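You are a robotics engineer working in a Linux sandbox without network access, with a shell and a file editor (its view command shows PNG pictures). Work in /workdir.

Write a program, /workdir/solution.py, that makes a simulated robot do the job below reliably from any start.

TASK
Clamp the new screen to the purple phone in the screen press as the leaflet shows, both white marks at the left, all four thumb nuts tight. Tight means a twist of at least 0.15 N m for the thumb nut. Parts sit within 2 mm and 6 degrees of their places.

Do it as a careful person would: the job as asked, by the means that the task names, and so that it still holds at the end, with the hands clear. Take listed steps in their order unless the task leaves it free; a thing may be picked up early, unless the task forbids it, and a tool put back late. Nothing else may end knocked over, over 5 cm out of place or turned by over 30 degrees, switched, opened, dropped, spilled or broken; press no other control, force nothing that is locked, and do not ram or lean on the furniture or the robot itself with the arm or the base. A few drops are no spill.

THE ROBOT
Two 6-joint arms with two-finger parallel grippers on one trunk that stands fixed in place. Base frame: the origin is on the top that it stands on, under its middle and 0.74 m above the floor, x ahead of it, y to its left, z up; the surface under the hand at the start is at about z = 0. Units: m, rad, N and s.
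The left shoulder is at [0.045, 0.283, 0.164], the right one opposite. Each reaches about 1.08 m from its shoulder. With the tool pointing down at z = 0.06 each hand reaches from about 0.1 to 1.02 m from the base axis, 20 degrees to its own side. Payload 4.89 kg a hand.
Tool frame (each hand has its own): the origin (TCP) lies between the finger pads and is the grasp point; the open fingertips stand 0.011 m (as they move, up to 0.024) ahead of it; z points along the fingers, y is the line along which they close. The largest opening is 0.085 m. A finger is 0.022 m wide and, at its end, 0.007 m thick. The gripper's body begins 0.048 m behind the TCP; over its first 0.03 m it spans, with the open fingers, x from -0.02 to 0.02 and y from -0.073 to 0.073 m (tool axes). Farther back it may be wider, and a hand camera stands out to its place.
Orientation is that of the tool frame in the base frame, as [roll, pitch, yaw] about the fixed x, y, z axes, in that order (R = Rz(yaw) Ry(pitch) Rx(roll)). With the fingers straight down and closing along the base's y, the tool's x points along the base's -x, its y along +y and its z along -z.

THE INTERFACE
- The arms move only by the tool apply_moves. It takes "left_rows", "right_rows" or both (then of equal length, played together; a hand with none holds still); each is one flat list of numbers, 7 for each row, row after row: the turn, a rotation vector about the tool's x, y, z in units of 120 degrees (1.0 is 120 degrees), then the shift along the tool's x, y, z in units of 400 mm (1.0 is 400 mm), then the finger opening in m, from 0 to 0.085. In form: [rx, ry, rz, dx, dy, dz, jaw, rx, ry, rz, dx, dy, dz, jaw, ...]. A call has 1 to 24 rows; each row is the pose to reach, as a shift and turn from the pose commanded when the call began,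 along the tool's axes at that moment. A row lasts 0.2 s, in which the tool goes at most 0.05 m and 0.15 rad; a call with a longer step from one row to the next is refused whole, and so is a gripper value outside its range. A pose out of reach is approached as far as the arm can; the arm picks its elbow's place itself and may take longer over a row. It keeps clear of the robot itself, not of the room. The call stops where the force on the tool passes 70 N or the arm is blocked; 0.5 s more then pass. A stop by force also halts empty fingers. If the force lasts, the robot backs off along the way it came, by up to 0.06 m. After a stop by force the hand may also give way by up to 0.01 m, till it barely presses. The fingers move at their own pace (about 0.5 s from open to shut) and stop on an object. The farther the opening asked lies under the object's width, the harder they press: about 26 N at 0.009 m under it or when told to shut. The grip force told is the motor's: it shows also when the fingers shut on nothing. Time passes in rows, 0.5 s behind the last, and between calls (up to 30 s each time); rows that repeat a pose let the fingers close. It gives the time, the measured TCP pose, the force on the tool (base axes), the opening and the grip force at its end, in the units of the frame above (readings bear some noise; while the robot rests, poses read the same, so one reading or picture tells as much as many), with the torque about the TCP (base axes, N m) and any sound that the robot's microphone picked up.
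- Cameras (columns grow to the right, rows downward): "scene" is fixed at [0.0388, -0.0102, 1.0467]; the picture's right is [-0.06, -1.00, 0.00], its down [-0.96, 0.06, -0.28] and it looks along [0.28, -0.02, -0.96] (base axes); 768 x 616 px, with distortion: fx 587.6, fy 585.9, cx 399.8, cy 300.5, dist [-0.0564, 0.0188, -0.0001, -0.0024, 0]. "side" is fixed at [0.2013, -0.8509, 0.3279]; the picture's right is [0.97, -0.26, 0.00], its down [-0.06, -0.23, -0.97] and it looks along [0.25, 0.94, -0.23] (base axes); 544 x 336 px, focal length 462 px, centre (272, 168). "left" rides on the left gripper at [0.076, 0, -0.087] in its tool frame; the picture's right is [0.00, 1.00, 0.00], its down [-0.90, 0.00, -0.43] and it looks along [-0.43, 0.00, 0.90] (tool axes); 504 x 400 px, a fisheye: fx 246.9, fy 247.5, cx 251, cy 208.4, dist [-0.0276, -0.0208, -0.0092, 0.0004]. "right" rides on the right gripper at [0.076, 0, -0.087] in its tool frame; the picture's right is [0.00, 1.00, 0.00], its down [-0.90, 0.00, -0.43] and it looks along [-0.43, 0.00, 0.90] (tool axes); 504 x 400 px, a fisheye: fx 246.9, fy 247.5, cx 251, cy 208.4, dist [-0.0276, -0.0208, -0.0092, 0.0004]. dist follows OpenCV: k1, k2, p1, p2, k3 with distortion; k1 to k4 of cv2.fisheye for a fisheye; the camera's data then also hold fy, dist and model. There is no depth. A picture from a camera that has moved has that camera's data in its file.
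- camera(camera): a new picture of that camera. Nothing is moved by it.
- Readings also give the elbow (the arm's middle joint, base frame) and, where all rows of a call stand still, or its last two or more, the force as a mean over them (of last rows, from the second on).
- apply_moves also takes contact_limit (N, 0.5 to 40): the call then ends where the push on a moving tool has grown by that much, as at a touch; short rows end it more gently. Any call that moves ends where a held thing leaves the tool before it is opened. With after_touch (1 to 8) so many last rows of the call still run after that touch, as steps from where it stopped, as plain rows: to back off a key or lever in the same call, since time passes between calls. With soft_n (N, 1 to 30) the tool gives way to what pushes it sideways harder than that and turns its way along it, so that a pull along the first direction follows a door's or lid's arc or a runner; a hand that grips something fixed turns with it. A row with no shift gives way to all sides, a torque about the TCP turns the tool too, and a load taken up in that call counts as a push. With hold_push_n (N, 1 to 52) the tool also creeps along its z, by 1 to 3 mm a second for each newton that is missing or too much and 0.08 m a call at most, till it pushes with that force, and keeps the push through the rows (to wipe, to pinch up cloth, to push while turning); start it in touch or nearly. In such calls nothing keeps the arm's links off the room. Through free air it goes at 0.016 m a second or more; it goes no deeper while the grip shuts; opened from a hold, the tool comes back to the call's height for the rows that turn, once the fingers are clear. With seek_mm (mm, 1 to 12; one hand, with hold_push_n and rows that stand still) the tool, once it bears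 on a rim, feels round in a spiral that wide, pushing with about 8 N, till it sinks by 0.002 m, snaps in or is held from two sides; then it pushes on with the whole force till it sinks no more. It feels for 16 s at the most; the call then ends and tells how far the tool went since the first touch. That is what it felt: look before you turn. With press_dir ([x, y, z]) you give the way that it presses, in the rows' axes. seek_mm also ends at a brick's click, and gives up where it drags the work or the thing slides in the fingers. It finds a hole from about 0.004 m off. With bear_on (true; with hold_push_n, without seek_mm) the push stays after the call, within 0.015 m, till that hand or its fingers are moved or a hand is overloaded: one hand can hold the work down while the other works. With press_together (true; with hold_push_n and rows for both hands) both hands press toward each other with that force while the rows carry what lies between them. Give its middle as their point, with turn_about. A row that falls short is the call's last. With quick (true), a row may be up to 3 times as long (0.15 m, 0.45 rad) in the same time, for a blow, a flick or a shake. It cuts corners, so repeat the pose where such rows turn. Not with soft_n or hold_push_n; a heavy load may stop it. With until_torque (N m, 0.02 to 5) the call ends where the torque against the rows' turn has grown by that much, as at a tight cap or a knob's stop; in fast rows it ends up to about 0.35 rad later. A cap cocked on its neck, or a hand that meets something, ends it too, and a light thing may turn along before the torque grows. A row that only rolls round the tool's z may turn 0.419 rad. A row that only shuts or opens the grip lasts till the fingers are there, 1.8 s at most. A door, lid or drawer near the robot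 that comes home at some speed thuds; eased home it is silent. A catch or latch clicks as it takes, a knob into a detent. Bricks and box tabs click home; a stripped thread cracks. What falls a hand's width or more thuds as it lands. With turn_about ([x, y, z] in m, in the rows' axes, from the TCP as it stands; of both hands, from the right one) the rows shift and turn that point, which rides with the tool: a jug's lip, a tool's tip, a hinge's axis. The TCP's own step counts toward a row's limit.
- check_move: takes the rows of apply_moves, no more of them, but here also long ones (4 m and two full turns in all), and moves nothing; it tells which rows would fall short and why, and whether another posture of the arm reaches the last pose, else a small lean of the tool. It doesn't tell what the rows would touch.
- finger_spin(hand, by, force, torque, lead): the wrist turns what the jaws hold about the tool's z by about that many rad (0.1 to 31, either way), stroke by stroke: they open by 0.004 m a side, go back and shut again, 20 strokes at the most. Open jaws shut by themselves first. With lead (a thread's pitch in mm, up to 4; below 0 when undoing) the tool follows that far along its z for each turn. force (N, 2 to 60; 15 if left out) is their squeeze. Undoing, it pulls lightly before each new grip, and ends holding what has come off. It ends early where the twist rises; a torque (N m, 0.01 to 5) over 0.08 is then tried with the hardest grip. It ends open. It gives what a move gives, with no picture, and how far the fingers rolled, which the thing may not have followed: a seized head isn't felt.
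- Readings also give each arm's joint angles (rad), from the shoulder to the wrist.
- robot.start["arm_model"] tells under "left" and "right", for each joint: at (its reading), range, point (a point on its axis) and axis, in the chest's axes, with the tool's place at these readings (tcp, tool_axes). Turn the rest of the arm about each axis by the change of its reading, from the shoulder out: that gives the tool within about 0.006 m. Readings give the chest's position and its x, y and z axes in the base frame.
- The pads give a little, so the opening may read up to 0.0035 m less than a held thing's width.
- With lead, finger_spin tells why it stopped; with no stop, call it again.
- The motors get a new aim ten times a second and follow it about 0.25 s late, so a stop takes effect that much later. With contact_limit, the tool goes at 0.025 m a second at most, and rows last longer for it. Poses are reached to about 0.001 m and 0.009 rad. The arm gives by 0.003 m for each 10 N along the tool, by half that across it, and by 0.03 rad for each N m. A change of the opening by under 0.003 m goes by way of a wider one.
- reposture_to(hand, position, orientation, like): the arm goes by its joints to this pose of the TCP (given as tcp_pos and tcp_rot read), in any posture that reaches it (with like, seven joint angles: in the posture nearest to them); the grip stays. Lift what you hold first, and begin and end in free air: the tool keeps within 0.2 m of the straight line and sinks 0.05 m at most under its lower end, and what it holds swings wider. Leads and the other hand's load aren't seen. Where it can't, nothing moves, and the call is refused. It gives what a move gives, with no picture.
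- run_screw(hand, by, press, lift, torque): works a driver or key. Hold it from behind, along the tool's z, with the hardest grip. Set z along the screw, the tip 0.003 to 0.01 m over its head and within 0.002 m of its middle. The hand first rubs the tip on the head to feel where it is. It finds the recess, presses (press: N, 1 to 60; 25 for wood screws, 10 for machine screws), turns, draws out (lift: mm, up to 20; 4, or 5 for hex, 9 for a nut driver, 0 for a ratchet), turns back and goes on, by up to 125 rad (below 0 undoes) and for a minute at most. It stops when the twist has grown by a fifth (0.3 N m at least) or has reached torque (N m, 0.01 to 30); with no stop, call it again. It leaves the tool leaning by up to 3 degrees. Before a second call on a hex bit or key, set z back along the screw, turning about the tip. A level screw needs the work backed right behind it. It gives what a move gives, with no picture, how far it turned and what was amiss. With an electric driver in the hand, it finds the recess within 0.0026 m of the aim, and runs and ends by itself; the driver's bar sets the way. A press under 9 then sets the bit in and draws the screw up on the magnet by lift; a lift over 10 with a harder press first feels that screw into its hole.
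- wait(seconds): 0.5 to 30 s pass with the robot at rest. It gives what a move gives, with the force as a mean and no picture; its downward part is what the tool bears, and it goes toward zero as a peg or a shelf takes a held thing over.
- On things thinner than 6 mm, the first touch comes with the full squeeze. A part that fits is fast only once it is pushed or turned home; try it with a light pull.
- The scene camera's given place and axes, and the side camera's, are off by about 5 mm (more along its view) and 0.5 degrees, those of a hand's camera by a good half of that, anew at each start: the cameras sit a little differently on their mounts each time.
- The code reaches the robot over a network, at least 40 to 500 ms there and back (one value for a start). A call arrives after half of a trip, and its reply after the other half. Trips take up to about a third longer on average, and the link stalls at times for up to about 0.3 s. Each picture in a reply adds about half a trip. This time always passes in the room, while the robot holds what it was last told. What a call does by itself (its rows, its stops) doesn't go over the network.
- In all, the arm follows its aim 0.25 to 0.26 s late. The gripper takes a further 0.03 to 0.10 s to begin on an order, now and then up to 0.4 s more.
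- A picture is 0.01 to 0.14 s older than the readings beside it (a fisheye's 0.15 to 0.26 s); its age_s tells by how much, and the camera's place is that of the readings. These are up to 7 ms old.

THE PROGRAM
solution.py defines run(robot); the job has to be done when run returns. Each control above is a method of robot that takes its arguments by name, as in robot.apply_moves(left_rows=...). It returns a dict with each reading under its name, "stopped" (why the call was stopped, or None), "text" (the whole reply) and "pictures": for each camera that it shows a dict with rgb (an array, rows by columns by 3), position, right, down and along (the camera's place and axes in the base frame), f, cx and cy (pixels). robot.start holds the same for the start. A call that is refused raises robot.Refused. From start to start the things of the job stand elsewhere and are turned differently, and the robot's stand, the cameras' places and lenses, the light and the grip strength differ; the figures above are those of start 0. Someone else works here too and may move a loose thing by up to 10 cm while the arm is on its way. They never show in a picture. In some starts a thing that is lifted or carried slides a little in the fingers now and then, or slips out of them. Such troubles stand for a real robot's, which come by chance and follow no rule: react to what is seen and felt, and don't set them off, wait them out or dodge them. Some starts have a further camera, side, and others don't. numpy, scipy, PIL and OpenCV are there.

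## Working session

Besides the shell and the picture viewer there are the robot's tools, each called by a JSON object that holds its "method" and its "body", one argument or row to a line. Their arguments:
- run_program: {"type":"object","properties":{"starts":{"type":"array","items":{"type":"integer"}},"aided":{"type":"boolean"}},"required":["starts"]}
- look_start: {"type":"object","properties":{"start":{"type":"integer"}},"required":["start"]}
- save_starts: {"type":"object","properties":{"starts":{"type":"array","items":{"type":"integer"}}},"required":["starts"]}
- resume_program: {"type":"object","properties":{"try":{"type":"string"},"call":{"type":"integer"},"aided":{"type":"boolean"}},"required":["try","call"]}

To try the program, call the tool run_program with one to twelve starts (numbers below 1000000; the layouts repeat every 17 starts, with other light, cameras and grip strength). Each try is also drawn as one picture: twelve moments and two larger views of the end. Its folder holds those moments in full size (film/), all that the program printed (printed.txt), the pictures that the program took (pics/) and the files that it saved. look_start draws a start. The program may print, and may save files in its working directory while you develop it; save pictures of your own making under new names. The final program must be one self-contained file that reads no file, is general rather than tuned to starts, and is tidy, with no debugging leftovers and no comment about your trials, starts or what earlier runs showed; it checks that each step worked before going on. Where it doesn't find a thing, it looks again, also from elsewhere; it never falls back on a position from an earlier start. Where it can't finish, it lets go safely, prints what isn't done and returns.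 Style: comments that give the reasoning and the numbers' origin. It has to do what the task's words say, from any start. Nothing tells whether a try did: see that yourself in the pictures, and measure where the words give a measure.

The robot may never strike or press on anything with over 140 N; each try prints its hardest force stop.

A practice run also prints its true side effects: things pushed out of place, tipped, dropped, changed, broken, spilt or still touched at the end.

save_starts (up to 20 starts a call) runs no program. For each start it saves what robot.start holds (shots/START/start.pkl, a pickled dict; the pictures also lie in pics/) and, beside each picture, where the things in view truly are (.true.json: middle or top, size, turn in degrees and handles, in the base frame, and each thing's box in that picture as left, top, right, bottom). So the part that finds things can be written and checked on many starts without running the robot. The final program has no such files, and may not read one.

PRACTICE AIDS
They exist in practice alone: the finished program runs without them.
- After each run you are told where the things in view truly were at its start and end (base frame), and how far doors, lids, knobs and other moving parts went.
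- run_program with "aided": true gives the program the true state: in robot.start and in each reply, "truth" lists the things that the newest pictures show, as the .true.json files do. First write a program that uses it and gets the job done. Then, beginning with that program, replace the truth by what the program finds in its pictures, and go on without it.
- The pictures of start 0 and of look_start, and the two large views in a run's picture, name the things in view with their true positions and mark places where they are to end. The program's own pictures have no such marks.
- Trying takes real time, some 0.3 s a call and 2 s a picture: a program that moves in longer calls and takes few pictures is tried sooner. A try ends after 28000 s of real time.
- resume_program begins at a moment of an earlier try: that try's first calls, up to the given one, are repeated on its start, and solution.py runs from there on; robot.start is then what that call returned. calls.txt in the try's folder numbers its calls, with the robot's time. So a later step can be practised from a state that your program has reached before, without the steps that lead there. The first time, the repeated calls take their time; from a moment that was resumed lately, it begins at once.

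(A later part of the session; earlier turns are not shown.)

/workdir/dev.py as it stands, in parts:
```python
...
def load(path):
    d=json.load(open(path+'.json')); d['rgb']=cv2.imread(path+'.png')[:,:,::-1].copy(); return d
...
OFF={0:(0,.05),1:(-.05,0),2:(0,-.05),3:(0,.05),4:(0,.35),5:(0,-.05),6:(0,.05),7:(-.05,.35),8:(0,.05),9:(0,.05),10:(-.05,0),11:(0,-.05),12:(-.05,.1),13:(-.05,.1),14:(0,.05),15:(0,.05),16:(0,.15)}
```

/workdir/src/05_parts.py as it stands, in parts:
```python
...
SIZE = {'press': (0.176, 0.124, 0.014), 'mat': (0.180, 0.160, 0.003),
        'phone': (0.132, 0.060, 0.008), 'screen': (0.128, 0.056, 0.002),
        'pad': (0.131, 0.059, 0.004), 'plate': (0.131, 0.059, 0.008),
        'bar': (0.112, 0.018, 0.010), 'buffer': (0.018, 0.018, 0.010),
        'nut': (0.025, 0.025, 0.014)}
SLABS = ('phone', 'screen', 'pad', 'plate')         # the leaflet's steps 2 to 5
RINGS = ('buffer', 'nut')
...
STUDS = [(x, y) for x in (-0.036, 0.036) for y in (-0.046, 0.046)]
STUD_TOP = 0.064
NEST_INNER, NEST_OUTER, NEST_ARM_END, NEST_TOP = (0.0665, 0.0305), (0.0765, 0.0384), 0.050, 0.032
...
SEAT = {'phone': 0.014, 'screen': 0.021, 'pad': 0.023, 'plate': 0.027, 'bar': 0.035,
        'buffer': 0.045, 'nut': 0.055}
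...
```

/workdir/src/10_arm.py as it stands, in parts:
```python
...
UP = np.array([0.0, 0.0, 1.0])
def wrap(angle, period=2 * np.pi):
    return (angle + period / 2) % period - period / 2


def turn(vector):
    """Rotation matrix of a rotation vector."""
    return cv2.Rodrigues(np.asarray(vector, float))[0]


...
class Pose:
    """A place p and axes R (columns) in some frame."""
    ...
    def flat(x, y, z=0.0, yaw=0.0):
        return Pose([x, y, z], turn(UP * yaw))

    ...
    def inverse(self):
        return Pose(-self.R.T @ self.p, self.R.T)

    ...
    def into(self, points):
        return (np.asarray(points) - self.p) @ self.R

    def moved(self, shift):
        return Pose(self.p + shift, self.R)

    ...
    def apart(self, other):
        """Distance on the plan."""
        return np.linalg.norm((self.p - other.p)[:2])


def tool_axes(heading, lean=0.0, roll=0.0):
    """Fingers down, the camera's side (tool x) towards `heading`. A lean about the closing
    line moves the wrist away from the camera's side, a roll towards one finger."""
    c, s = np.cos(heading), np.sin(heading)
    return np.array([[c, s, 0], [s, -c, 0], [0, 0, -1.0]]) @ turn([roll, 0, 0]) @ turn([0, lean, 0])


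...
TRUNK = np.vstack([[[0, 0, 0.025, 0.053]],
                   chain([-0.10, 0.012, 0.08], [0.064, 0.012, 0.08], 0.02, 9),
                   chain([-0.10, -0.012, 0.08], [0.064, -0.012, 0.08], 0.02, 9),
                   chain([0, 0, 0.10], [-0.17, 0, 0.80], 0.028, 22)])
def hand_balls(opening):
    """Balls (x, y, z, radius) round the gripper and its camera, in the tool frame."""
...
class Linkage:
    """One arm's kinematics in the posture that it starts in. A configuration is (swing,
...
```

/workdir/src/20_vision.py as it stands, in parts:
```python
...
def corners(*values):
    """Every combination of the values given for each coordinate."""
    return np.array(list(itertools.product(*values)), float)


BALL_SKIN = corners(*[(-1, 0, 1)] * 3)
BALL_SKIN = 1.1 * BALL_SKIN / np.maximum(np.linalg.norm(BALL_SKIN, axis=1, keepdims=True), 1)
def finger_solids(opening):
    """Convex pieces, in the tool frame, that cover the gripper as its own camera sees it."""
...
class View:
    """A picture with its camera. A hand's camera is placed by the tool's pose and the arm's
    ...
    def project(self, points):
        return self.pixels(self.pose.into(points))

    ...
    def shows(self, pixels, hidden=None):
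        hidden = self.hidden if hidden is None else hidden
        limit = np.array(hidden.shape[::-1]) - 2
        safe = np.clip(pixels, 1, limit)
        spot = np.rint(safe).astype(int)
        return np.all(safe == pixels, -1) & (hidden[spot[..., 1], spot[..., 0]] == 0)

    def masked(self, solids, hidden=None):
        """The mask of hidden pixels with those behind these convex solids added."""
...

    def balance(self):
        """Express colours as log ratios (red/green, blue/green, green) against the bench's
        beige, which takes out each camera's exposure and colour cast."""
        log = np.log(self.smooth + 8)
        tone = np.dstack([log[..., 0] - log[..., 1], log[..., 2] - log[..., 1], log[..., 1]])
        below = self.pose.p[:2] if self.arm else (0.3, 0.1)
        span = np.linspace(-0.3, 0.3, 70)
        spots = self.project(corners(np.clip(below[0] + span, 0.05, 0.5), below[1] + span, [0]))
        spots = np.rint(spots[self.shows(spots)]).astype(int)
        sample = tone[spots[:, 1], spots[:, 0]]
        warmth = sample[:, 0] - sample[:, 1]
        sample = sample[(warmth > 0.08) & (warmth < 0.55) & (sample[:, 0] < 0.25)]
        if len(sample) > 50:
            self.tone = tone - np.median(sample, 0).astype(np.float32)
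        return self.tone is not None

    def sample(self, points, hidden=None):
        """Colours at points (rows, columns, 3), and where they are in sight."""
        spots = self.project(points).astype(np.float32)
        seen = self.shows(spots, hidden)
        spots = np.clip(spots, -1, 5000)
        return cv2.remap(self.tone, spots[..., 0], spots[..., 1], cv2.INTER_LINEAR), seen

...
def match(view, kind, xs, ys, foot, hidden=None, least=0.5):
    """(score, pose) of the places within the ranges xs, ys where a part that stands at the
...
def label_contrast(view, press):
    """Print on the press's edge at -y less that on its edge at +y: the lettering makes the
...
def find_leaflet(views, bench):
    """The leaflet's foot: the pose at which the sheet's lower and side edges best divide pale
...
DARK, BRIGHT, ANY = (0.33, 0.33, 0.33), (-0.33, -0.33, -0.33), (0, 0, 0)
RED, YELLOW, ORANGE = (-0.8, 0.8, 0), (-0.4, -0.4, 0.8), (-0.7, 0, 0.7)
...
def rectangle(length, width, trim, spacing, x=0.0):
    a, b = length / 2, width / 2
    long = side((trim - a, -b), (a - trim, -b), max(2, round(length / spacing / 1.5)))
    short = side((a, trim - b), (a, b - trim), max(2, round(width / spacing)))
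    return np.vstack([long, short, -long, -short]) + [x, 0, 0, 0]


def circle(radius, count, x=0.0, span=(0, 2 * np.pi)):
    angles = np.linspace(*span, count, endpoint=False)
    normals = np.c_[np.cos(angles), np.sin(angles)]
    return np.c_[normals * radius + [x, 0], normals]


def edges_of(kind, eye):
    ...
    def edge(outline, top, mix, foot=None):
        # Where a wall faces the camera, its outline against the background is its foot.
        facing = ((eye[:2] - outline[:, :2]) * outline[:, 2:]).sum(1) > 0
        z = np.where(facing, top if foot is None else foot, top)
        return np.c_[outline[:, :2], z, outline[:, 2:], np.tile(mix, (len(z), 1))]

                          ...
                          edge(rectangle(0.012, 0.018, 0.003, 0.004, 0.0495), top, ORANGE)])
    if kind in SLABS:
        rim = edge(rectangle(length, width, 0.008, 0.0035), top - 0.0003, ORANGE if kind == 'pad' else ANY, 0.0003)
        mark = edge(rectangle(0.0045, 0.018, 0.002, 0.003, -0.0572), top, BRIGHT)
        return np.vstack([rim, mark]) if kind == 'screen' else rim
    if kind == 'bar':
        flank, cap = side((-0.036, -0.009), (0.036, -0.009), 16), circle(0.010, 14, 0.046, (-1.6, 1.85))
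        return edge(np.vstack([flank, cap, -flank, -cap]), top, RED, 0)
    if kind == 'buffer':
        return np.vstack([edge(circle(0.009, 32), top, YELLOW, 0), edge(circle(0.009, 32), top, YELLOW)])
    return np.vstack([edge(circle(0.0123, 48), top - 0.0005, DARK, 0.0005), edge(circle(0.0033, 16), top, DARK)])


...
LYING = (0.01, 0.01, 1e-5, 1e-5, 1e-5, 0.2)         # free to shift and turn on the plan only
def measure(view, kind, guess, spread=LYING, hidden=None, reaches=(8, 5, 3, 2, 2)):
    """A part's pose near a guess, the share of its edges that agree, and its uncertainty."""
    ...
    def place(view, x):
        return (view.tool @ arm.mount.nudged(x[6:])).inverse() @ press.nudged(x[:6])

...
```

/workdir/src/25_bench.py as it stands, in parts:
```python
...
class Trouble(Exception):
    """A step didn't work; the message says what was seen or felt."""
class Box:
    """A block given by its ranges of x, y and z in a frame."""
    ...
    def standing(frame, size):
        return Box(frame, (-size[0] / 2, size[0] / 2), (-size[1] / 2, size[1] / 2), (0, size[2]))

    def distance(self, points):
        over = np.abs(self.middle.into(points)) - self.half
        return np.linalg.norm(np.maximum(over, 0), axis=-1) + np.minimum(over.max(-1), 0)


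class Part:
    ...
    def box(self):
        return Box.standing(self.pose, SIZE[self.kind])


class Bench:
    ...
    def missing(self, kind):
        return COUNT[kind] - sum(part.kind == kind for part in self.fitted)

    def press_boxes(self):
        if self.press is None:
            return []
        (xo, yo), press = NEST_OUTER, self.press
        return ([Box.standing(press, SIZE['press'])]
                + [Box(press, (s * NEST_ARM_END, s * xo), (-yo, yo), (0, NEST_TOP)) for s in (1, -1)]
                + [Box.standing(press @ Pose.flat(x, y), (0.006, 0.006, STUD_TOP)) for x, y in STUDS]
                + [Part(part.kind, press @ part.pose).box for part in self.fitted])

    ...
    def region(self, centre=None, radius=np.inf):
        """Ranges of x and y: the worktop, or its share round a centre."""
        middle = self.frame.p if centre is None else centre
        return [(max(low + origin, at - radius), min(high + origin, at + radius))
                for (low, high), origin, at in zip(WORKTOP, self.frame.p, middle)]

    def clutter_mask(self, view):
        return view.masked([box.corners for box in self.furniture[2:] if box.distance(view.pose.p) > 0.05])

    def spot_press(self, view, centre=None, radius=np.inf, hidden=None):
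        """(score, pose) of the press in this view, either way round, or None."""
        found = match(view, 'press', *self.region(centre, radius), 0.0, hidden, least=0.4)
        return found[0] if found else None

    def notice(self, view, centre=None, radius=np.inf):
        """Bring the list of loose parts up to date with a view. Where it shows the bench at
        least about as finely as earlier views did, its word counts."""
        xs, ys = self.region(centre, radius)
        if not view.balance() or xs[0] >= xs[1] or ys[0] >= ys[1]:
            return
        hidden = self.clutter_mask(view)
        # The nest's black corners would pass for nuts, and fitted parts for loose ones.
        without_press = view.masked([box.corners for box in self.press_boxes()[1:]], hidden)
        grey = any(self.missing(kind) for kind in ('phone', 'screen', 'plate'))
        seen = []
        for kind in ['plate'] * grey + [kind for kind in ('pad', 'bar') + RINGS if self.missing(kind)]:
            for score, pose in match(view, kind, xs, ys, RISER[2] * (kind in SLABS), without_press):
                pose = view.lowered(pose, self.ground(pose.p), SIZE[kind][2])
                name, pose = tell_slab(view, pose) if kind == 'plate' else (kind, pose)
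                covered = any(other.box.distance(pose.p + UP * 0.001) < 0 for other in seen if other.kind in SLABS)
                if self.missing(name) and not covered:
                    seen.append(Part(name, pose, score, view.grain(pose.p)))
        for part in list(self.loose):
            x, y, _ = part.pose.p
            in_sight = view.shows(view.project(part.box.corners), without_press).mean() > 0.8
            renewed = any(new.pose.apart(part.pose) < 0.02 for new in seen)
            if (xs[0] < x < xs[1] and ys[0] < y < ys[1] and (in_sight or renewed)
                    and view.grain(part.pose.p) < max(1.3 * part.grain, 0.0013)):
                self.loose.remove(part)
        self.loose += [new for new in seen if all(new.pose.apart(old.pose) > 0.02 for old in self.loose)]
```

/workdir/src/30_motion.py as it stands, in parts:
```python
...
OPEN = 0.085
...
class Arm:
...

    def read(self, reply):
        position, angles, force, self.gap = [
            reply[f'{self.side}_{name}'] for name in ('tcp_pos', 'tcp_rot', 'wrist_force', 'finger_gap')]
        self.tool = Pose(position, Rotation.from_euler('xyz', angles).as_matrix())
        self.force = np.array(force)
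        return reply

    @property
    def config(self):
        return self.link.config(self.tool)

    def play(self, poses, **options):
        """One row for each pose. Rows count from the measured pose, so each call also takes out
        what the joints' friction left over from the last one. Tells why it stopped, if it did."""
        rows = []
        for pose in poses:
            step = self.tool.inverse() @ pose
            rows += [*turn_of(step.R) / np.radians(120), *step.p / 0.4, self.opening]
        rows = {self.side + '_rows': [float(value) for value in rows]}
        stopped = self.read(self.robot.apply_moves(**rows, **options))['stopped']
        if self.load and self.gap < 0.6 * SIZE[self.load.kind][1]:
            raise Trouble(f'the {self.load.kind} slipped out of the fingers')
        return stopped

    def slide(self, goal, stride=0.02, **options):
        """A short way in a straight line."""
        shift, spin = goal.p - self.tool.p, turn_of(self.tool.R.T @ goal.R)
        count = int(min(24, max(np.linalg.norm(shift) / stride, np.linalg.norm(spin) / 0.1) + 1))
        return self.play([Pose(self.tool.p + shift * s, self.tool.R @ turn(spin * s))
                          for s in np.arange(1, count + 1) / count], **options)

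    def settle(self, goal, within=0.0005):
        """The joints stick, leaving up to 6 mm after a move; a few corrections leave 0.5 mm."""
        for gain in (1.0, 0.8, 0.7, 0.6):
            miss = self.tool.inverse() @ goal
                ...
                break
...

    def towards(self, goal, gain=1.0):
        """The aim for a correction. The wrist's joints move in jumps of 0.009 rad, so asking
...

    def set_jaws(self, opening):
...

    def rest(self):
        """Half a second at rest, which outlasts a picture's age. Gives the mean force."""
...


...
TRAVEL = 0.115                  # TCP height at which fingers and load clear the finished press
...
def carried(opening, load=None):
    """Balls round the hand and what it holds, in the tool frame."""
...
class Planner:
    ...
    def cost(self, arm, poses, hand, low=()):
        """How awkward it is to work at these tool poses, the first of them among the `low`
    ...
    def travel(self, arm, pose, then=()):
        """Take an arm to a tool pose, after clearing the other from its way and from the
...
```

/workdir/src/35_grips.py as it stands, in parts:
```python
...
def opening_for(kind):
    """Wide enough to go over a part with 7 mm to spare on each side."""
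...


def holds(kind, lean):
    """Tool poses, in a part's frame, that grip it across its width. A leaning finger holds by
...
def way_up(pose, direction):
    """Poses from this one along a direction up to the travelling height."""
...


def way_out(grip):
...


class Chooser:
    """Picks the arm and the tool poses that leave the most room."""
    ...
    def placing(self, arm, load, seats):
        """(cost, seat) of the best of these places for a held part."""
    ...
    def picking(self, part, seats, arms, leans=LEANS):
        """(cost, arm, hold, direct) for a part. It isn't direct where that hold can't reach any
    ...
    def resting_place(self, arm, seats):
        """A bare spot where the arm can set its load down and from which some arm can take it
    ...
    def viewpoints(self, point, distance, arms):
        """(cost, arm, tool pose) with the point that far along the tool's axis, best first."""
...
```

```bash
cd /workdir; python3 - <<'E'
p='src/20_vision.py'; s=open(p).read()
old=s[s.index('    def balance(self):'):s.index('    def sample(self')]
new='''    def balance(self, beige=None):
        """Express colours as log ratios (red/green, blue/green, green) against the bench's
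        beige, which takes out each camera's exposure and colour cast. Gives that beige; the
        one passed in serves where too little of the bench shows."""
        log = np.log(self.smooth + 8)
        tone = np.dstack([log[..., 0] - log[..., 1], log[..., 2] - log[..., 1], log[..., 1]])
        below = self.pose.p[:2] if self.arm else (0.3, 0.1)
        span = np.linspace(-0.3, 0.3, 70)
        spots = self.project(corners(np.clip(below[0] + span, 0.05, 0.5), below[1] + span, [0]))
        spots = np.rint(spots[self.shows(spots)]).astype(int)
        sample = tone[spots[:, 1], spots[:, 0]]
        warmth = sample[:, 0] - sample[:, 1]
        sample = sample[(warmth > 0.08) & (warmth < 0.55) & (sample[:, 0] < 0.25)]
        if len(sample) > 50:
            beige = np.median(sample, 0)
        self.tone = tone - np.float32(np.median(tone, (0, 1)) if beige is None else beige)
        return beige

'''
s=s.replace(old,new)
s=s.replace('''    if kind == 'buffer':
        return np.vstack([edge(circle(0.009, 32), top, YELLOW, 0), edge(circle(0.009, 32), top, YELLOW)])
    return np.vstack([edge(circle(0.0123, 48), top - 0.0005, DARK, 0.0005), edge(circle(0.0033, 16), top, DARK)])
''','''    if kind == 'buffer':
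        return edge(circle(0.009, 48), top, ANY, 0)
    return np.vstack([edge(circle(0.0123, 48), top - 0.0005, DARK, 0.003), edge(circle(0.0033, 16), top, DARK)])
''')
open(p,'w').write(s)
p='src/25_bench.py'; s=open(p).read()
s=s.replace("if not view.balance() or xs[0] >= xs[1] or ys[0] >= ys[1]:","if xs[0] >= xs[1] or ys[0] >= ys[1]:")
s=s.replace('''    def press_boxes(self):''','''    def seats(self, kind):
        """The free places for a part of this kind, in the press's frame."""
        spots = STUDS if kind in RINGS else [(x, 0) for x, _ in STUDS[::2]] if kind == 'bar' else [(0, 0)]
        seats = [Pose.flat(x, y, SEAT[kind], np.pi / 2 * (kind == 'bar')) for x, y in spots]
        return [seat for seat in seats if all(part.kind != kind or part.pose.apart(seat) > 0.02 for part in self.fitted)]

    def press_boxes(self):''')
open(p,'w').write(s)
E
cat > src/37_sight.py <<'E'


# --------------------------------------------------------------------------------------
# Looking
# --------------------------------------------------------------------------------------
# How far a pose may differ from its guess (shifts, then turns, in the part's axes).
TILTED = (0.01, 0.01, 0.008, 0.15, 0.15, 0.2)
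HELD = (0.002, 0.0002, 0.0006, 0.005, 0.015, 0.004)     # the pads fix it across its width
SLID = (0.008, 0.0005, 0.004, 0.02, 0.2, 0.01)
PRESS_AT_REST = (0.0015, 0.0015, 1e-5, 1e-5, 1e-5, 0.012)


def better_fit(view, kind, guess, snug, loose):
    """(pose, share) by the snug prior, unless the loose one fits clearly better."""
    pose, share, _ = measure(view, kind, guess, snug)
    other, other_share, _ = measure(view, kind, guess, loose, reaches=(12, 8, 5, 3, 2, 2))
    return (other, other_share) if other_share > share + 0.15 else (pose, share)


class Cameras:
    def __init__(self, robot, arms):
        self.robot, self.arms = robot, {arm.side: arm for arm in arms}
        self.names = [name for name in ('scene', 'left', 'right') if name in robot.start['pictures']]
        self.shifts = {}                            # corrections of the fixed camera's place
        self.beige = {}

    def view(self, name, picture):
        """The picture with the robot's own body masked out."""
        arm = self.arms.get(name)
        view = View(picture, arm, arm and arm.tool)
        view.given = view.given.moved(self.shifts.get(name, 0))
        balls = [TRUNK]
        for other in self.arms.values():
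            centres, radii = other.link.balls(other.config, hand_balls(other.gap))
            balls.append(np.c_[centres[0], radii][:Linkage.OUTER if other is arm else None])
        fingers = [arm.tool.out(solid) for solid in finger_solids(arm.gap)] if arm else []
        view.hidden = view.masked([ball[:3] + ball[3] * BALL_SKIN for ball in np.vstack(balls)] + fingers)
        self.beige[name] = view.balance(self.beige.get(name))
        return view

    def look(self, name):
        self.arms.get(name, self.arms['left']).rest()
        return self.view(name, self.robot.camera(camera=name)['pictures'][name])

    def find_bench(self, views):
        """The bench as placed by the mats, or None. A view may take one mat for the other, so
        the views vote; the hands' nearer cameras count most and set the fixed one right."""
        seen = [(name, score * (3 if view.arm else 1), pose) for name, view in views.items()
                for score, pose in match(view, 'mats', (0.15, 0.5), (-0.45, 0.45), 0.0, least=0.3)]
        groups = [[other for other in seen if other[2].apart(one[2]) < 0.03] for one in seen]
        group = max(groups, key=lambda group: (len(group), sum(weight for _, weight, _ in group)), default=[])
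        if len(group) < 2:
            return None
        middle = np.average([pose.p for _, _, pose in group], 0, [weight for _, weight, _ in group])
        for name, _, pose in group:
            if name not in self.arms:
                self.shifts[name] = middle - pose.p
                views[name].given = views[name].given.moved(middle - pose.p)
        return Bench(Pose(middle), find_leaflet(views.values(), Pose(middle)))


class Lookout:
    """Keeps what is known of the bench up to date, moving the hands' cameras as needed."""

    def __init__(self, cameras, chooser):
        self.cameras, self.chooser = cameras, chooser
        self.bench, self.planner = chooser.bench, chooser.planner
        self.label_known = False

    def sweep(self, near):
        """Yields ever more views of the worktop: the fixed camera's, now that the arms stand
        elsewhere, then the hands' from 0.26 m up, beginning round the point `near`."""
        yield self.cameras.look('scene'), None
        (x0, x1), (y0, y1) = self.bench.region()
        spots = corners(np.linspace(x0 + 0.15, x1 - 0.11, 3), np.linspace(y0 + 0.13, y1 - 0.13, 4), [0])
        spots = spots[np.argsort(np.linalg.norm(spots - near, axis=1))]
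        for spot in [near * [1, 1, 0], *spots]:
            # Where the hand can't stand over a spot, it does so higher up or nearer to the mats.
            stands = ((spot + share * (self.bench.frame.p - spot), height)
                      for share in (0, 0.3, 0.6) for height in (0.22, 0.32))
            options = next(filter(None, (self.chooser.viewpoints(*stand, self.planner.arms) for stand in stands)), [])
            for _, arm, pose in options[:1]:
                self.planner.travel(arm, pose)
                yield self.cameras.look(arm.side), spot

    def find_press(self, views):
        """The press's rough pose from these views, else from further ones."""
        found = [self.bench.spot_press(view, hidden=self.bench.clutter_mask(view)) for view in views]
        further = (self.bench.spot_press(view) for view, _ in self.sweep(self.bench.frame.p))
        best = max(filter(None, found), key=lambda one: one[0], default=None) or next(filter(None, further), None)
        if best is None:
            raise Trouble("the press can't be found")
        self.bench.press = best[1]

    def track_press(self, view, load=None):
        """Measure the press anew. It stands loose, so where its edges aren't near their last
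        place, its shape is sought farther off."""
        bench, last = self.bench, self.bench.press
        kind = 'filled press' if bench.fitted else 'press'
        covers = [Part(part.kind, last @ part.pose) for part in bench.fitted if part.kind not in SLABS]
        covers += [Part(load.kind, view.tool @ load.pose)] if load else []
        hidden = view.masked([Box.standing(part.pose, np.add(SIZE[part.kind], [0.004, 0.004, 0])).corners
                              for part in covers])
        pose, share, _ = measure(view, kind, last, PRESS_AT_REST, hidden)
        found = bench.spot_press(view, last.p, 0.13, hidden) if share < 0.6 else None
        if found:
            guess = Pose.flat(*found[1].p, last.yaw + wrap(found[1].yaw - last.yaw, np.pi))
            pose, share, _ = max((pose, share, None), measure(view, kind, guess, LYING, hidden), key=lambda fit: fit[1])
        if share < 0.45:
            raise Trouble("the press doesn't show where it was")
        bench.press = pose

    def calibrate(self, arm):
        """Before an arm's first work, view the press from three sides. That sets its camera
        right, and the first time it also tells on which side the press's label is."""
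        if arm.calibrated:
            return
        views = []
        for _, _, pose in self.chooser.viewpoints(self.bench.press.p + 0.02 * UP, 0.10, [arm]):
            if len(views) < 3 and all(abs(wrap(pose.yaw - view.tool.yaw)) > 1.3 for view in views):
                self.planner.travel(arm, pose)
                views.append(self.cameras.look(arm.side))
                self.track_press(views[-1])
        if len(views) > 1:                          # else this arm only fetches parts for the other
            press, share = calibrate(arm, views, self.bench.press, 'filled press' if self.bench.fitted else 'press')
            if share < 0.5:
                raise Trouble(f"the {arm.side} camera's views of the press don't agree")
            contrast = 1.0 if self.label_known else sum(label_contrast(view, press) for view in views)
            if abs(contrast) < 0.05:
                raise Trouble("the press's label doesn't show")
            self.bench.press, self.label_known = press if contrast > 0 else press @ HALF_TURN, True
            for view in views:
                self.bench.notice(view, press.p, 0.17)
        arm.calibrated = True

    def candidate(self, kind, near):
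        """The loose part of this kind that was seen best; searches if none is known."""
        views = self.sweep(near)
        while not any(part.kind == kind for part in self.bench.loose):
            view, spot = next(views, (None, None))
            if view is None:
                raise Trouble(f"a {kind} can't be found")
            self.bench.notice(view, spot, np.inf if spot is None else 0.26)
        return max((part for part in self.bench.loose if part.kind == kind), key=lambda part: part.score)

    def locate(self, arm, part):
        """Measure a part from close by. It may have been moved by 0.1 m since it was seen."""
        view = self.cameras.look(arm.side)
        self.bench.notice(view, part.pose.p, 0.13)
        near = [other for other in self.bench.loose if other.kind == part.kind and other.pose.apart(part.pose) < 0.18]
        found = min(near, key=lambda other: other.pose.apart(part.pose), default=None)
        if found is None:
            raise Trouble(f'the {part.kind} is no longer where it was seen')
        loose = LYING if part.kind in RINGS else TILTED     # a ring is too small to tell its height
        found.pose, share = better_fit(view, part.kind, found.pose, LYING, loose)
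        if share < 0.4 and found.pose.apart(part.pose) < 0.03:
            self.bench.loose.remove(found)
            raise Trouble(f'what looked like a {part.kind} has other edges')
        return found

    def check_load(self, arm):
        """Measure how the part lies in the fingers now, and the press under it."""
        view, kind = self.cameras.look(arm.side), arm.load.kind
        pose, share = better_fit(view, kind, arm.tool @ arm.load.pose, HELD, SLID)
        if share > 0.4:
            arm.load.pose = arm.tool.inverse() @ pose
        self.track_press(view, arm.load)
E
cat > src/40_job.py <<'E'


# --------------------------------------------------------------------------------------
# The job
# --------------------------------------------------------------------------------------
FACING = -np.pi / 2             # the press's yaw with its label towards the robot
TORQUE = 0.22                   # N m: half as much again as asked, against the sensor's noise
TRIES = 6
# Pushes (N) that count as a touch. Parts that fit the nest closely rub on it with 4 N.
TOUCH = {'phone': 9, 'screen': 4, 'pad': 9, 'plate': 9, 'bar': 6, 'buffer': 6, 'nut': 4}


class Job:
    def __init__(self, robot):
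        self.robot = robot
        self.arms = [Arm(robot, 'left'), Arm(robot, 'right')]
        self.cameras = Cameras(robot, self.arms)
        self.bench = self.planner = self.chooser = self.lookout = None
        self.last_seen = {}                         # where to begin a search for each kind
        self.tight = []

    def survey(self):
        """Find the bench, the press and what parts show. Where the start's pictures don't do,
        the hands draw up and back, which frees the fixed camera's view and widens their own."""
        views = {name: self.cameras.view(name, self.robot.start['pictures'][name]) for name in self.cameras.names}
        self.bench = self.cameras.find_bench(views)
        for _ in range(2):
            if self.bench is None:
                for arm in self.arms:
                    arm.slide(arm.tool.moved(0.05 * UP + 0.15 * (arm.link.base - arm.tool.p) * [1, 1, 0]))
                views = {name: self.cameras.look(name) for name in self.cameras.names}
                self.bench = self.cameras.find_bench(views)
        if self.bench is None:
            raise Trouble("the mats can't be found")
        self.planner = Planner(self.bench, self.arms)
        self.chooser = Chooser(self.bench, self.planner)
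        self.lookout = Lookout(self.cameras, self.chooser)
        self.lookout.find_press(views.values())
        for view in views.values():
            self.bench.notice(view)

    def persist(self, step, *arguments):
        """Do a step; after trouble, get clear and try again."""
        for attempt in range(TRIES):
            try:
                if attempt:
                    self.recover()
                return step(*arguments)
            except (Trouble, self.robot.Refused) as trouble:
                print(f'Trouble: {trouble}')
        raise Trouble(f'{TRIES} tries failed')

    def rise(self, arm, direction=UP):
        if arm.tool.p[2] < TRAVEL - 0.005:
            way = way_up(arm.tool, direction)
            arm.slide(arm.tool.moved(0.012 * direction), 0.004)     # slowly past the walls and studs
            arm.slide(way[-1])

    def let_go(self, arm):
        """Open the fingers and draw them up. Gives the part where it was left."""
        part = Part(arm.load.kind, arm.tool @ arm.load.pose, 1.0)
        arm.load = None
        arm.set_jaws(opening_for(part.kind))
        self.rise(arm)
        return part

    def recover(self):
        """Leave both hands empty at travelling height."""
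        for arm in self.arms:
            if arm.load and arm.holding:
                self.rise(arm)
                self.set_down(arm)
            elif arm.load:                          # the call ended where the part fell
                self.last_seen[arm.load.kind], arm.load = arm.tool.p, None
                self.rise(arm)
                self.bench.notice(self.cameras.look(arm.side), arm.tool.p, 0.19)
            elif arm.tool.p[2] < TRAVEL - 0.005:
                arm.set_jaws(min(OPEN, max(arm.opening, arm.gap + 0.01)))
                self.rise(arm, -arm.tool.R[:, 2])

    # ---- the press ----
    def face_press(self):
        """Tell which way round the press stands, and turn it if its label doesn't face the
        robot: the leaflet's left and the robot's left are then the same."""
        arm = self.chooser.viewpoints(self.bench.press.p + 0.02 * UP, 0.10, self.arms)[0][1]
        self.lookout.calibrate(arm)
        centre = self.bench.press.p
        for _ in range(4):
            angle = wrap(FACING - self.bench.press.yaw)
            if abs(angle) < np.pi / 4:
                return
            self.turn_press(centre, angle if abs(angle) < 1.8 else angle / 2)
        raise Trouble("the press doesn't turn")

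    def turn_press(self, centre, angle):
        """Hold one end of the nest and turn the press flat on the bench (lifted, it would sag in
        the fingers), round a point near `centre` where its corners pass the things beside it."""
        def swing(pivot, grip):
            press = self.bench.press
            return [Pose.flat(*pivot, press.yaw + angle * share) @ grip for share in np.linspace(0, 1, 19)]

        rim = np.c_[rectangle(*SIZE['press'][:2], 0.002, 0.012)[:, :2], np.zeros(40)]
        beside = self.bench.mats + [part.box for part in self.bench.loose]

        def squeeze(pivot):
            swept = np.vstack([pose.out(rim) for pose in swing(pivot, Pose([0, 0, 0.001]))])
            return 0.1 * np.linalg.norm(pivot - centre) - min(0.012, *(box.distance(swept).min() for box in beside))

        pivot = min(centre + corners(*[np.linspace(-0.024, 0.024, 7)] * 2, [0]), key=squeeze)
        # The nest's end is 0.077 m across; at this height the tips stay 2 mm over the base.
        grips = [Pose([x, 0, 0.0325], tool_axes(heading)) for x in (-0.0635, 0.0635) for heading in (0, np.pi)]

        def awkward(option):
            arm, grip = option
            poses = [self.bench.press @ grip] + swing(pivot, grip)
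            rolls = np.array([arm.link.config(pose)[5] for pose in poses])
            unwinds = np.abs(np.diff(rolls)).max() > 1
            return np.inf if unwinds else self.planner.cost(arm, poses + way_up(poses[0], UP), carried(OPEN))

        arm, grip = min(itertools.product(self.arms, grips), key=awkward)
        if np.isinf(awkward((arm, grip))):
            raise Trouble('no arm can turn the press')
        self.lookout.calibrate(arm)
        arm.opening = OPEN
        self.planner.travel(arm, way_up(self.bench.press @ grip, UP)[-1], swing(pivot, grip)[::6])
        self.lookout.track_press(self.cameras.look(arm.side))
        self.go_down(arm, self.bench.press @ grip, 0.02)
        arm.set_jaws(0.0)
        if abs(arm.gap - 2 * NEST_OUTER[1]) > 0.004:
            raise Trouble('the fingers missed the nest')
        poses = swing(pivot, grip)
        stopped = arm.slide(poses[0], 0.005) or arm.play(poses[1:])
        self.bench.press = Pose.flat(*(arm.tool @ grip.inverse()).p[:2], 0, (arm.tool @ grip.inverse()).yaw)
        arm.set_jaws(OPEN)
        self.rise(arm)
        self.lookout.track_press(self.cameras.look(arm.side))
        if stopped:
            raise Trouble(f'turning the press was stopped ({stopped})')

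    # ---- taking a part ----
    def go_down(self, arm, grip, height):
        """Bring the open fingers along their axis to a grip, aiming anew at that height over it."""
        before = grip.moved(grip.R[:, 2] * height / grip.R[2, 2])
        arm.slide(before.moved(-0.02 * grip.R[:, 2]))
        touched = arm.slide(before, contact_limit=6)
        if not touched:
            arm.settle(before, 0.001)
            touched = arm.slide(grip, 0.004, contact_limit=6)
        if (arm.tool.p - grip.p)[2] > 0.004:
            self.chooser.failed.append((arm, grip))
            raise Trouble('the fingers met something on their way down' if touched else 'the arm fell short')
        if not touched:
            arm.settle(grip, 0.0007)

    def reach_for(self, kind, seats):
        """Bring a hand over a part of this kind. Gives (arm, part, hold, direct) once the part
        has been measured from about where the best grip begins."""
        part = self.lookout.candidate(kind, self.last_seen.get(kind, self.bench.press.p))
        seen_by = None
        for _ in range(5):
            self.last_seen[kind] = part.pose.p
            _, arm, hold, direct = self.chooser.picking(part, seats, self.arms)
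            if arm is None:
                self.bench.loose.remove(part)
                raise Trouble(f'no arm can reach the {kind}')
            way = way_out(part.pose @ hold)
            close = arm is seen_by and np.linalg.norm(way[-1].p - arm.tool.p) < 0.03
            self.lookout.calibrate(arm)
            arm.opening = opening_for(kind)
            self.planner.travel(arm, way[-1], way)
            if close:
                return arm, part, hold, direct
            part, seen_by = self.lookout.locate(arm, part), arm
        raise Trouble(f'the {kind} keeps changing its place')

    def pick(self, arm, part, hold):
        grip, (_, width, height) = part.pose @ hold, SIZE[part.kind]
        self.go_down(arm, grip, height + 0.004)
        arm.set_jaws(0.0)
        if not -0.004 < arm.gap - width < 0.0025:
            self.chooser.failed.append((arm, grip))
            raise Trouble(f'the fingers shut to {arm.gap:.4f} m, which is not the width of the {part.kind}')
        # The pads centre and square the part; along and into them it stays where it lay.
        axes = hold.R.T @ turn(UP * hold.yaw * (part.kind in RINGS))
        arm.load = Part(part.kind, Pose(arm.tool.into(part.pose.p) * [1, 0, 1], axes))
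        self.bench.loose = [other for other in self.bench.loose if other.pose.apart(part.pose) > 0.01]
        self.rise(arm, -grip.R[:, 2])

    # ---- putting it down ----
    def carry(self, arm, seat):
        way = way_up(seat @ arm.load.pose.inverse(), UP)
        self.planner.travel(arm, way[-1], way)

    def hover(self, arm, seat, height, within=0.001):
        """Hold the load still with its underside at this height over a seat."""
        goal = seat.moved(UP * (height - seat.p[2])) @ arm.load.pose.inverse()
        if arm.slide(goal, 0.01, contact_limit=6):
            raise Trouble(f'the {arm.load.kind} met something on its way down')
        arm.settle(goal, within)

    def lower(self, arm, seat):
        """Go down in steps of 6 mm, each aimed anew, till the load touches or is 1.5 mm under
        its seat. Gives the height over the seat at which it ends."""
        goal = seat @ arm.load.pose.inverse()
        for _ in range(15):
            aim = max((arm.tool.p - goal.p)[2] - 0.006, -0.0015)
            if arm.slide(arm.towards(goal.moved(UP * aim)), 0.002, contact_limit=TOUCH[arm.load.kind]) or aim == -0.0015:
                break
        return (arm.tool.p - goal.p)[2]

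    def set_down(self, arm):
        """Lay the load on a bare spot, to be taken anew from there."""
        seats = [self.bench.press @ seat for seat in self.bench.seats(arm.load.kind)]
        spot = self.chooser.resting_place(arm, seats)
        if spot is None:
            raise Trouble(f'no place to set the {arm.load.kind} down')
        self.carry(arm, spot)
        self.hover(arm, spot, 0.012, 0.003)
        self.lower(arm, spot)
        self.bench.loose.append(self.let_go(arm))

    def insert(self, arm, seat):
        """Put the load into the nest or over the studs; `seat` is in the press's frame."""
        kind = arm.load.kind
        entry = NEST_TOP if kind in SLABS else STUD_TOP
        end = STUD_TOP if kind == 'nut' else SEAT[kind]
        for _ in range(3):
            for height in sorted({STUD_TOP, entry}, reverse=True):
                self.hover(arm, self.bench.press @ seat, height + 0.008, 0.003)
                self.lookout.check_load(arm)
            self.hover(arm, self.bench.press @ seat, entry + 0.003, 0.0005)
            if SEAT[kind] + self.lower(arm, self.bench.press @ seat) < end + 0.0025:
                return
        raise Trouble(f"the {kind} doesn't go into its place")

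    def fit(self, kind):
        """Fetch the next part of this kind and put it in its place."""
        for _ in range(3):
            seats = [self.bench.press @ seat for seat in self.bench.seats(kind)]
            arm, part, hold, direct = self.reach_for(kind, seats)
            self.pick(arm, part, hold)
            goal = self.chooser.placing(arm, arm.load, seats)[1] if direct else None
            if goal is not None:
                break
            self.set_down(arm)
        else:
            raise Trouble(f"the {kind} can't be brought to the press")
        seat = self.bench.press.inverse() @ goal
        self.carry(arm, goal)
        self.insert(arm, seat)
        if kind == 'nut':
            self.run_down(arm)
        else:
            self.let_go(arm)
        self.bench.fitted.append(Part(kind, seat))
        self.verify(arm)

    def verify(self, arm):
        view, part = self.cameras.look(arm.side), self.bench.fitted[-1]
        self.lookout.track_press(view)

    # ---- the nuts ----
    def spin(self, arm, angle, **options):
        """Turn a nut clockwise. Gives how far the fingers went, and whether the twist rose."""
        reply = arm.read(self.robot.finger_spin(hand=arm.side, by=angle, lead=1.0, **options))
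        arm.opening = opening_for('nut')
        return reply['fingers rolled'], 'twist' in (reply['stopped'] or '')

    def run_down(self, arm):
        """Spin the nut that stands on its stud down till it meets the buffer."""
        arm.load, total = None, 0.0
        for _ in range(3):
            angle, risen = self.spin(arm, 22)
            total += angle
            if risen:
                break
        self.rise(arm)

    def tighten(self, seat):
        """Twist a nut to the torque. Gives the angle that this took."""
        options = [(arm, hold) for arm in self.arms if arm.calibrated for hold in holds('nut', 0.0)]
        arm, hold = min(options, key=lambda option: self.planner.cost(
            option[0], way_out(self.bench.press @ seat @ option[1]), carried(opening_for('nut'))))
        arm.opening = opening_for('nut')
        way = way_out(self.bench.press @ seat @ hold)
        self.planner.travel(arm, way[-1], way)
        self.lookout.track_press(self.cameras.look(arm.side))
        self.go_down(arm, self.bench.press @ seat.moved(0.001 * UP) @ hold, 0.016)
        angle, risen = self.spin(arm, 8, torque=TORQUE)
        self.rise(arm)
        if not risen:
            raise Trouble("a nut turns without getting tight")
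        return angle

    def tighten_all(self):
        """Crosswise, so that the screen is pressed evenly. Tightening one nut eases the others,
        so the rounds go on till none of them turns much any more."""
        seats = [Pose.flat(*STUDS[k], SEAT['nut']) for k in (0, 3, 1, 2)]
        for _ in range(2):
            angles = [self.persist(self.tighten, seat) for seat in seats]

    def withdraw(self):
        """End with both hands well over the bench."""
        self.recover()
        for arm in self.arms:
            if arm.tool.p[2] < 0.2:
                arm.slide(arm.tool.moved(0.08 * UP))

    def work(self):
        self.survey()
        self.persist(self.face_press)
        for kind in SLABS + ('bar',) + RINGS:
            while self.bench.missing(kind):
                self.persist(self.fit, kind)
        self.tighten_all()
E
python3 - <<'E'
p='/workdir/src/30_motion.py'; s=open(p).read()
s=s.replace('''    def play(self, poses''','''    @property
    def holding(self):
        return self.gap > 0.6 * SIZE[self.load.kind][1]

    def play(self, poses''')
s=s.replace("if self.load and self.gap < 0.6 * SIZE[self.load.kind][1]:","if self.load and not self.holding:")
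open(p,'w').write(s)
E
cat > tsv.py <<'E'
# survey test on saved starts
import pickle, sys, time, json, glob
exec(''.join(open(f).read() for f in sorted(glob.glob('src/*.py'))))
from dev import OFF
np.set_printoptions(precision=0,suppress=True,linewidth=200)
NAMES={'screen press':'press','screenless phone':'phone','new screen':'screen','silicone pad':'pad','pressure plate':'plate','clamp bar':'bar','rubber buffer':'buffer','thumb nut':'nut'}
def truths(s):
    T=[]
    for f in glob.glob(f'shots/{s}/pics/*.true.json'):
        for t in json.load(open(f))['things']:
            if t['name'] in NAMES and not any(k==NAMES[t['name']] and np.hypot(*(p.p[:2]-t['centre'][:2]))<0.015 for k,p in T):
                T.append((NAMES[t['name']],Pose.flat(*t['centre'][:2],max(0,t['foot_top_z'][0]),np.radians(t['yaw']+(90 if 'bar' in t['name'] else 0)))))
    return T
class R: pass
if __name__=='__main__':
  for s in map(int,sys.argv[1:]):
    t0=time.time(); r=R(); r.start=pickle.load(open(f'shots/{s}/start.pkl','rb')); j=Job(r); T=truths(s)
    try: j.survey()
    except AttributeError as e: print(s,'needs robot',e); continue
    b=j.bench; pr=[p for k,p in T if k=='press'][0]
    out=f'{s} fr{(b.frame.p[:2]-OFF[s%17]-[.335,0])*1000} press {b.press.apart(pr)*1000:.0f}mm {np.degrees(wrap(b.press.yaw-pr.yaw,np.pi)):.0f}d |'
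    used=set(); worst=0
    for k,p in T:
        if k=='press': continue
        c=[q for q in b.loose if q.pose.apart(p)<0.025]
        if not c: out+=f' MISS {k}{(p.p[:2]-b.frame.p[:2])*1000}'; continue
        q=min(c,key=lambda q:q.pose.apart(p)); used.add(id(q)); worst=max(worst,q.pose.apart(p))
        if q.kind!=k: out+=f' WRONG {k}->{q.kind}'
        elif k in('phone','screen') and abs(wrap(q.pose.yaw-p.yaw))>0.3: out+=f' FLIP {k}'
    for q in b.loose:
        if id(q) not in used: out+=f' FALSE {q.kind}{(q.pose.p[:2]-b.frame.p[:2])*1000}{q.score:.2f}'
    print(out,f'worst {worst*1000:.0f} {time.time()-t0:.1f}s',flush=True)
E
export OMP_NUM_THREADS=1; (timeout 500 python3 tsv.py $(seq 0 25) > tmp/o1.txt 2>&1 & timeout 500 python3 tsv.py $(seq 26 50) > tmp/o2.txt 2>&1; wait); cat tmp/o1.txt tmp/o2.txt | cut -c1-260
```

```text
0 fr[7. 3.] press 4mm 0d | FALSE screen[-18. -12.]0.54 FALSE screen[ 47. -20.]0.53 FALSE plate[53. 31.]0.67 FALSE nut[ 62. 278.]0.52 worst 7 82.7s
1 fr[-3. -5.] press 8mm -3d | FALSE screen[ 9. 30.]0.51 FALSE screen[87. 39.]0.50 FALSE nut[ 86. -49.]0.63 worst 12 73.3s
2 fr[-1. -3.] press 1mm 2d | FALSE screen[  6. -18.]0.50 FALSE screen[59. 51.]0.53 FALSE plate[  67. -207.]0.53 worst 7 69.2s
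3 fr[-1. -2.] press 1mm 0d | FALSE screen[63.  7.]0.57 FALSE screen[1. 7.]0.56 worst 8 68.2s
4 fr[3. 0.] press 5mm 3d | FALSE screen[ 60. -21.]0.52 FALSE nut[157.  21.]0.56 FALSE plate[ 94. -39.]0.53 FALSE plate[64. 34.]0.52 worst 8 71.8s
5 fr[ 5. -3.] press 6mm 2d | FALSE screen[-44.  32.]0.53 FALSE screen[23. 25.]0.55 worst 6 67.5s
6 fr[ 1. -3.] press 5mm -1d | FALSE plate[14. 65.]0.55 FALSE nut[-140. -372.]0.52 FALSE screen[85. 71.]0.54 FALSE screen[82. 23.]0.56 FALSE screen[21. 21.]0.53 worst 7 62.6s
26 fr[-6. -2.] press 2mm 4d | FALSE screen[-44.   8.]0.53 FALSE screen[19. 67.]0.52 FALSE screen[29. 17.]0.52 FALSE screen[-46. 200.]0.51 worst 8 82.6s
27 fr[-6. -3.] press 4mm 0d | FALSE screen[-11. -20.]0.52 FALSE screen[ 53. -20.]0.52 FALSE screen[67. 29.]0.56 FALSE nut[-27. 176.]0.56 worst 8 74.2s
28 fr[1. 6.] press 6mm 0d | FALSE nut[-278.   72.]0.54 FALSE screen[59. 25.]0.54 FALSE screen[-7. 23.]0.52 FALSE nut[390. 432.]0.56 worst 8 68.6s
29 fr[-3. -2.] press 7mm 2d | FALSE screen[-36.  12.]0.52 FALSE nut[-218. -120.]0.53 FALSE nut[272. 482.]0.51 FALSE nut[-238.  178.]0.51 FALSE screen[39. 11.]0.54 worst 6 67.7s
30 fr[-2. -0.] press 3mm -1d | FALSE screen[ 67. -45.]0.56 FALSE screen[  7. -37.]0.55 FALSE nut[-20. 174.]0.60 worst 5 72.0s
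31 fr[2. 2.] press 7mm -0d | FALSE nut[-28.  93.]0.58 FALSE plate[19.  5.]0.51 FALSE screen[ 11. -17.]0.56 FALSE screen[-47.  -1.]0.53 worst 7 67.1s
32 fr[-0. -2.] press 4mm 2d | FALSE plate[64.  2.]0.54 FALSE nut[-278.   -8.]0.56 FALSE screen[ 63. -45.]0.55 FALSE screen[ -1. -43.]0.52 worst 7 65.1s
```

```bash
cd /workdir; export OMP_NUM_THREADS=1; timeout 300 python3 -m cProfile -s tottime tsv.py 0 2>&1 | head -24 | cut -c1-200; python3 -c "import cv2; print(cv2.__version__, cv2.getNumThreads())"; nproc
```

```text
0 fr[7. 3.] press 4mm 0d | FALSE screen[-18. -12.]0.54 FALSE screen[ 47. -20.]0.53 FALSE plate[53. 31.]0.67 FALSE nut[ 62. 278.]0.52 worst 7 75.6s
         639178 function calls (623591 primitive calls) in 77.029 seconds

   Ordered by: internal time

   ncalls  tottime  percall  cumtime  percall filename:lineno(function)
     1980   68.761    0.035   68.761    0.035 {filter2D}
       21    2.785    0.133   74.462    3.546 <string>:416(match)
     1109    0.636    0.001    0.636    0.001 <string>:92(into)
      353    0.624    0.002    0.624    0.002 <string>:389(outside)
      541    0.506    0.001    0.774    0.001 <string>:291(pixels)
     4896    0.343    0.000    0.343    0.000 {method 'reduce' of 'numpy.ufunc' objects}
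      586    0.215    0.000    0.216    0.000 shape_base.py:380(stack)
       98    0.211    0.002    0.211    0.002 {remap}
      136    0.194    0.001    0.585    0.004 <string>:322(shows)
     1431    0.187    0.000    0.187    0.000 _methods.py:98(_clip)
    80/77    0.184    0.002    0.191    0.002 {built-in method _imp.create_dynamic}
      273    0.131    0.000    0.188    0.001 <string>:242(ramp)
       21    0.116    0.006    0.306    0.015 <string>:372(colour_maps)
     1999    0.115    0.000    0.115    0.000 {method 'astype' of 'numpy.ndarray' objects}
      541    0.105    0.000    0.124    0.000 _polynomial_impl.py:711(polyval)
      415    0.097    0.000    0.097    0.000 {built-in method marshal.loads}
      821    0.096    0.000    0.096    0.000 {method 'read' of '_io.BufferedReader' objects}
    431/1    0.075    0.000   77.032   77.032 {built-in method builtins.exec}
4.12.0 2
1
```

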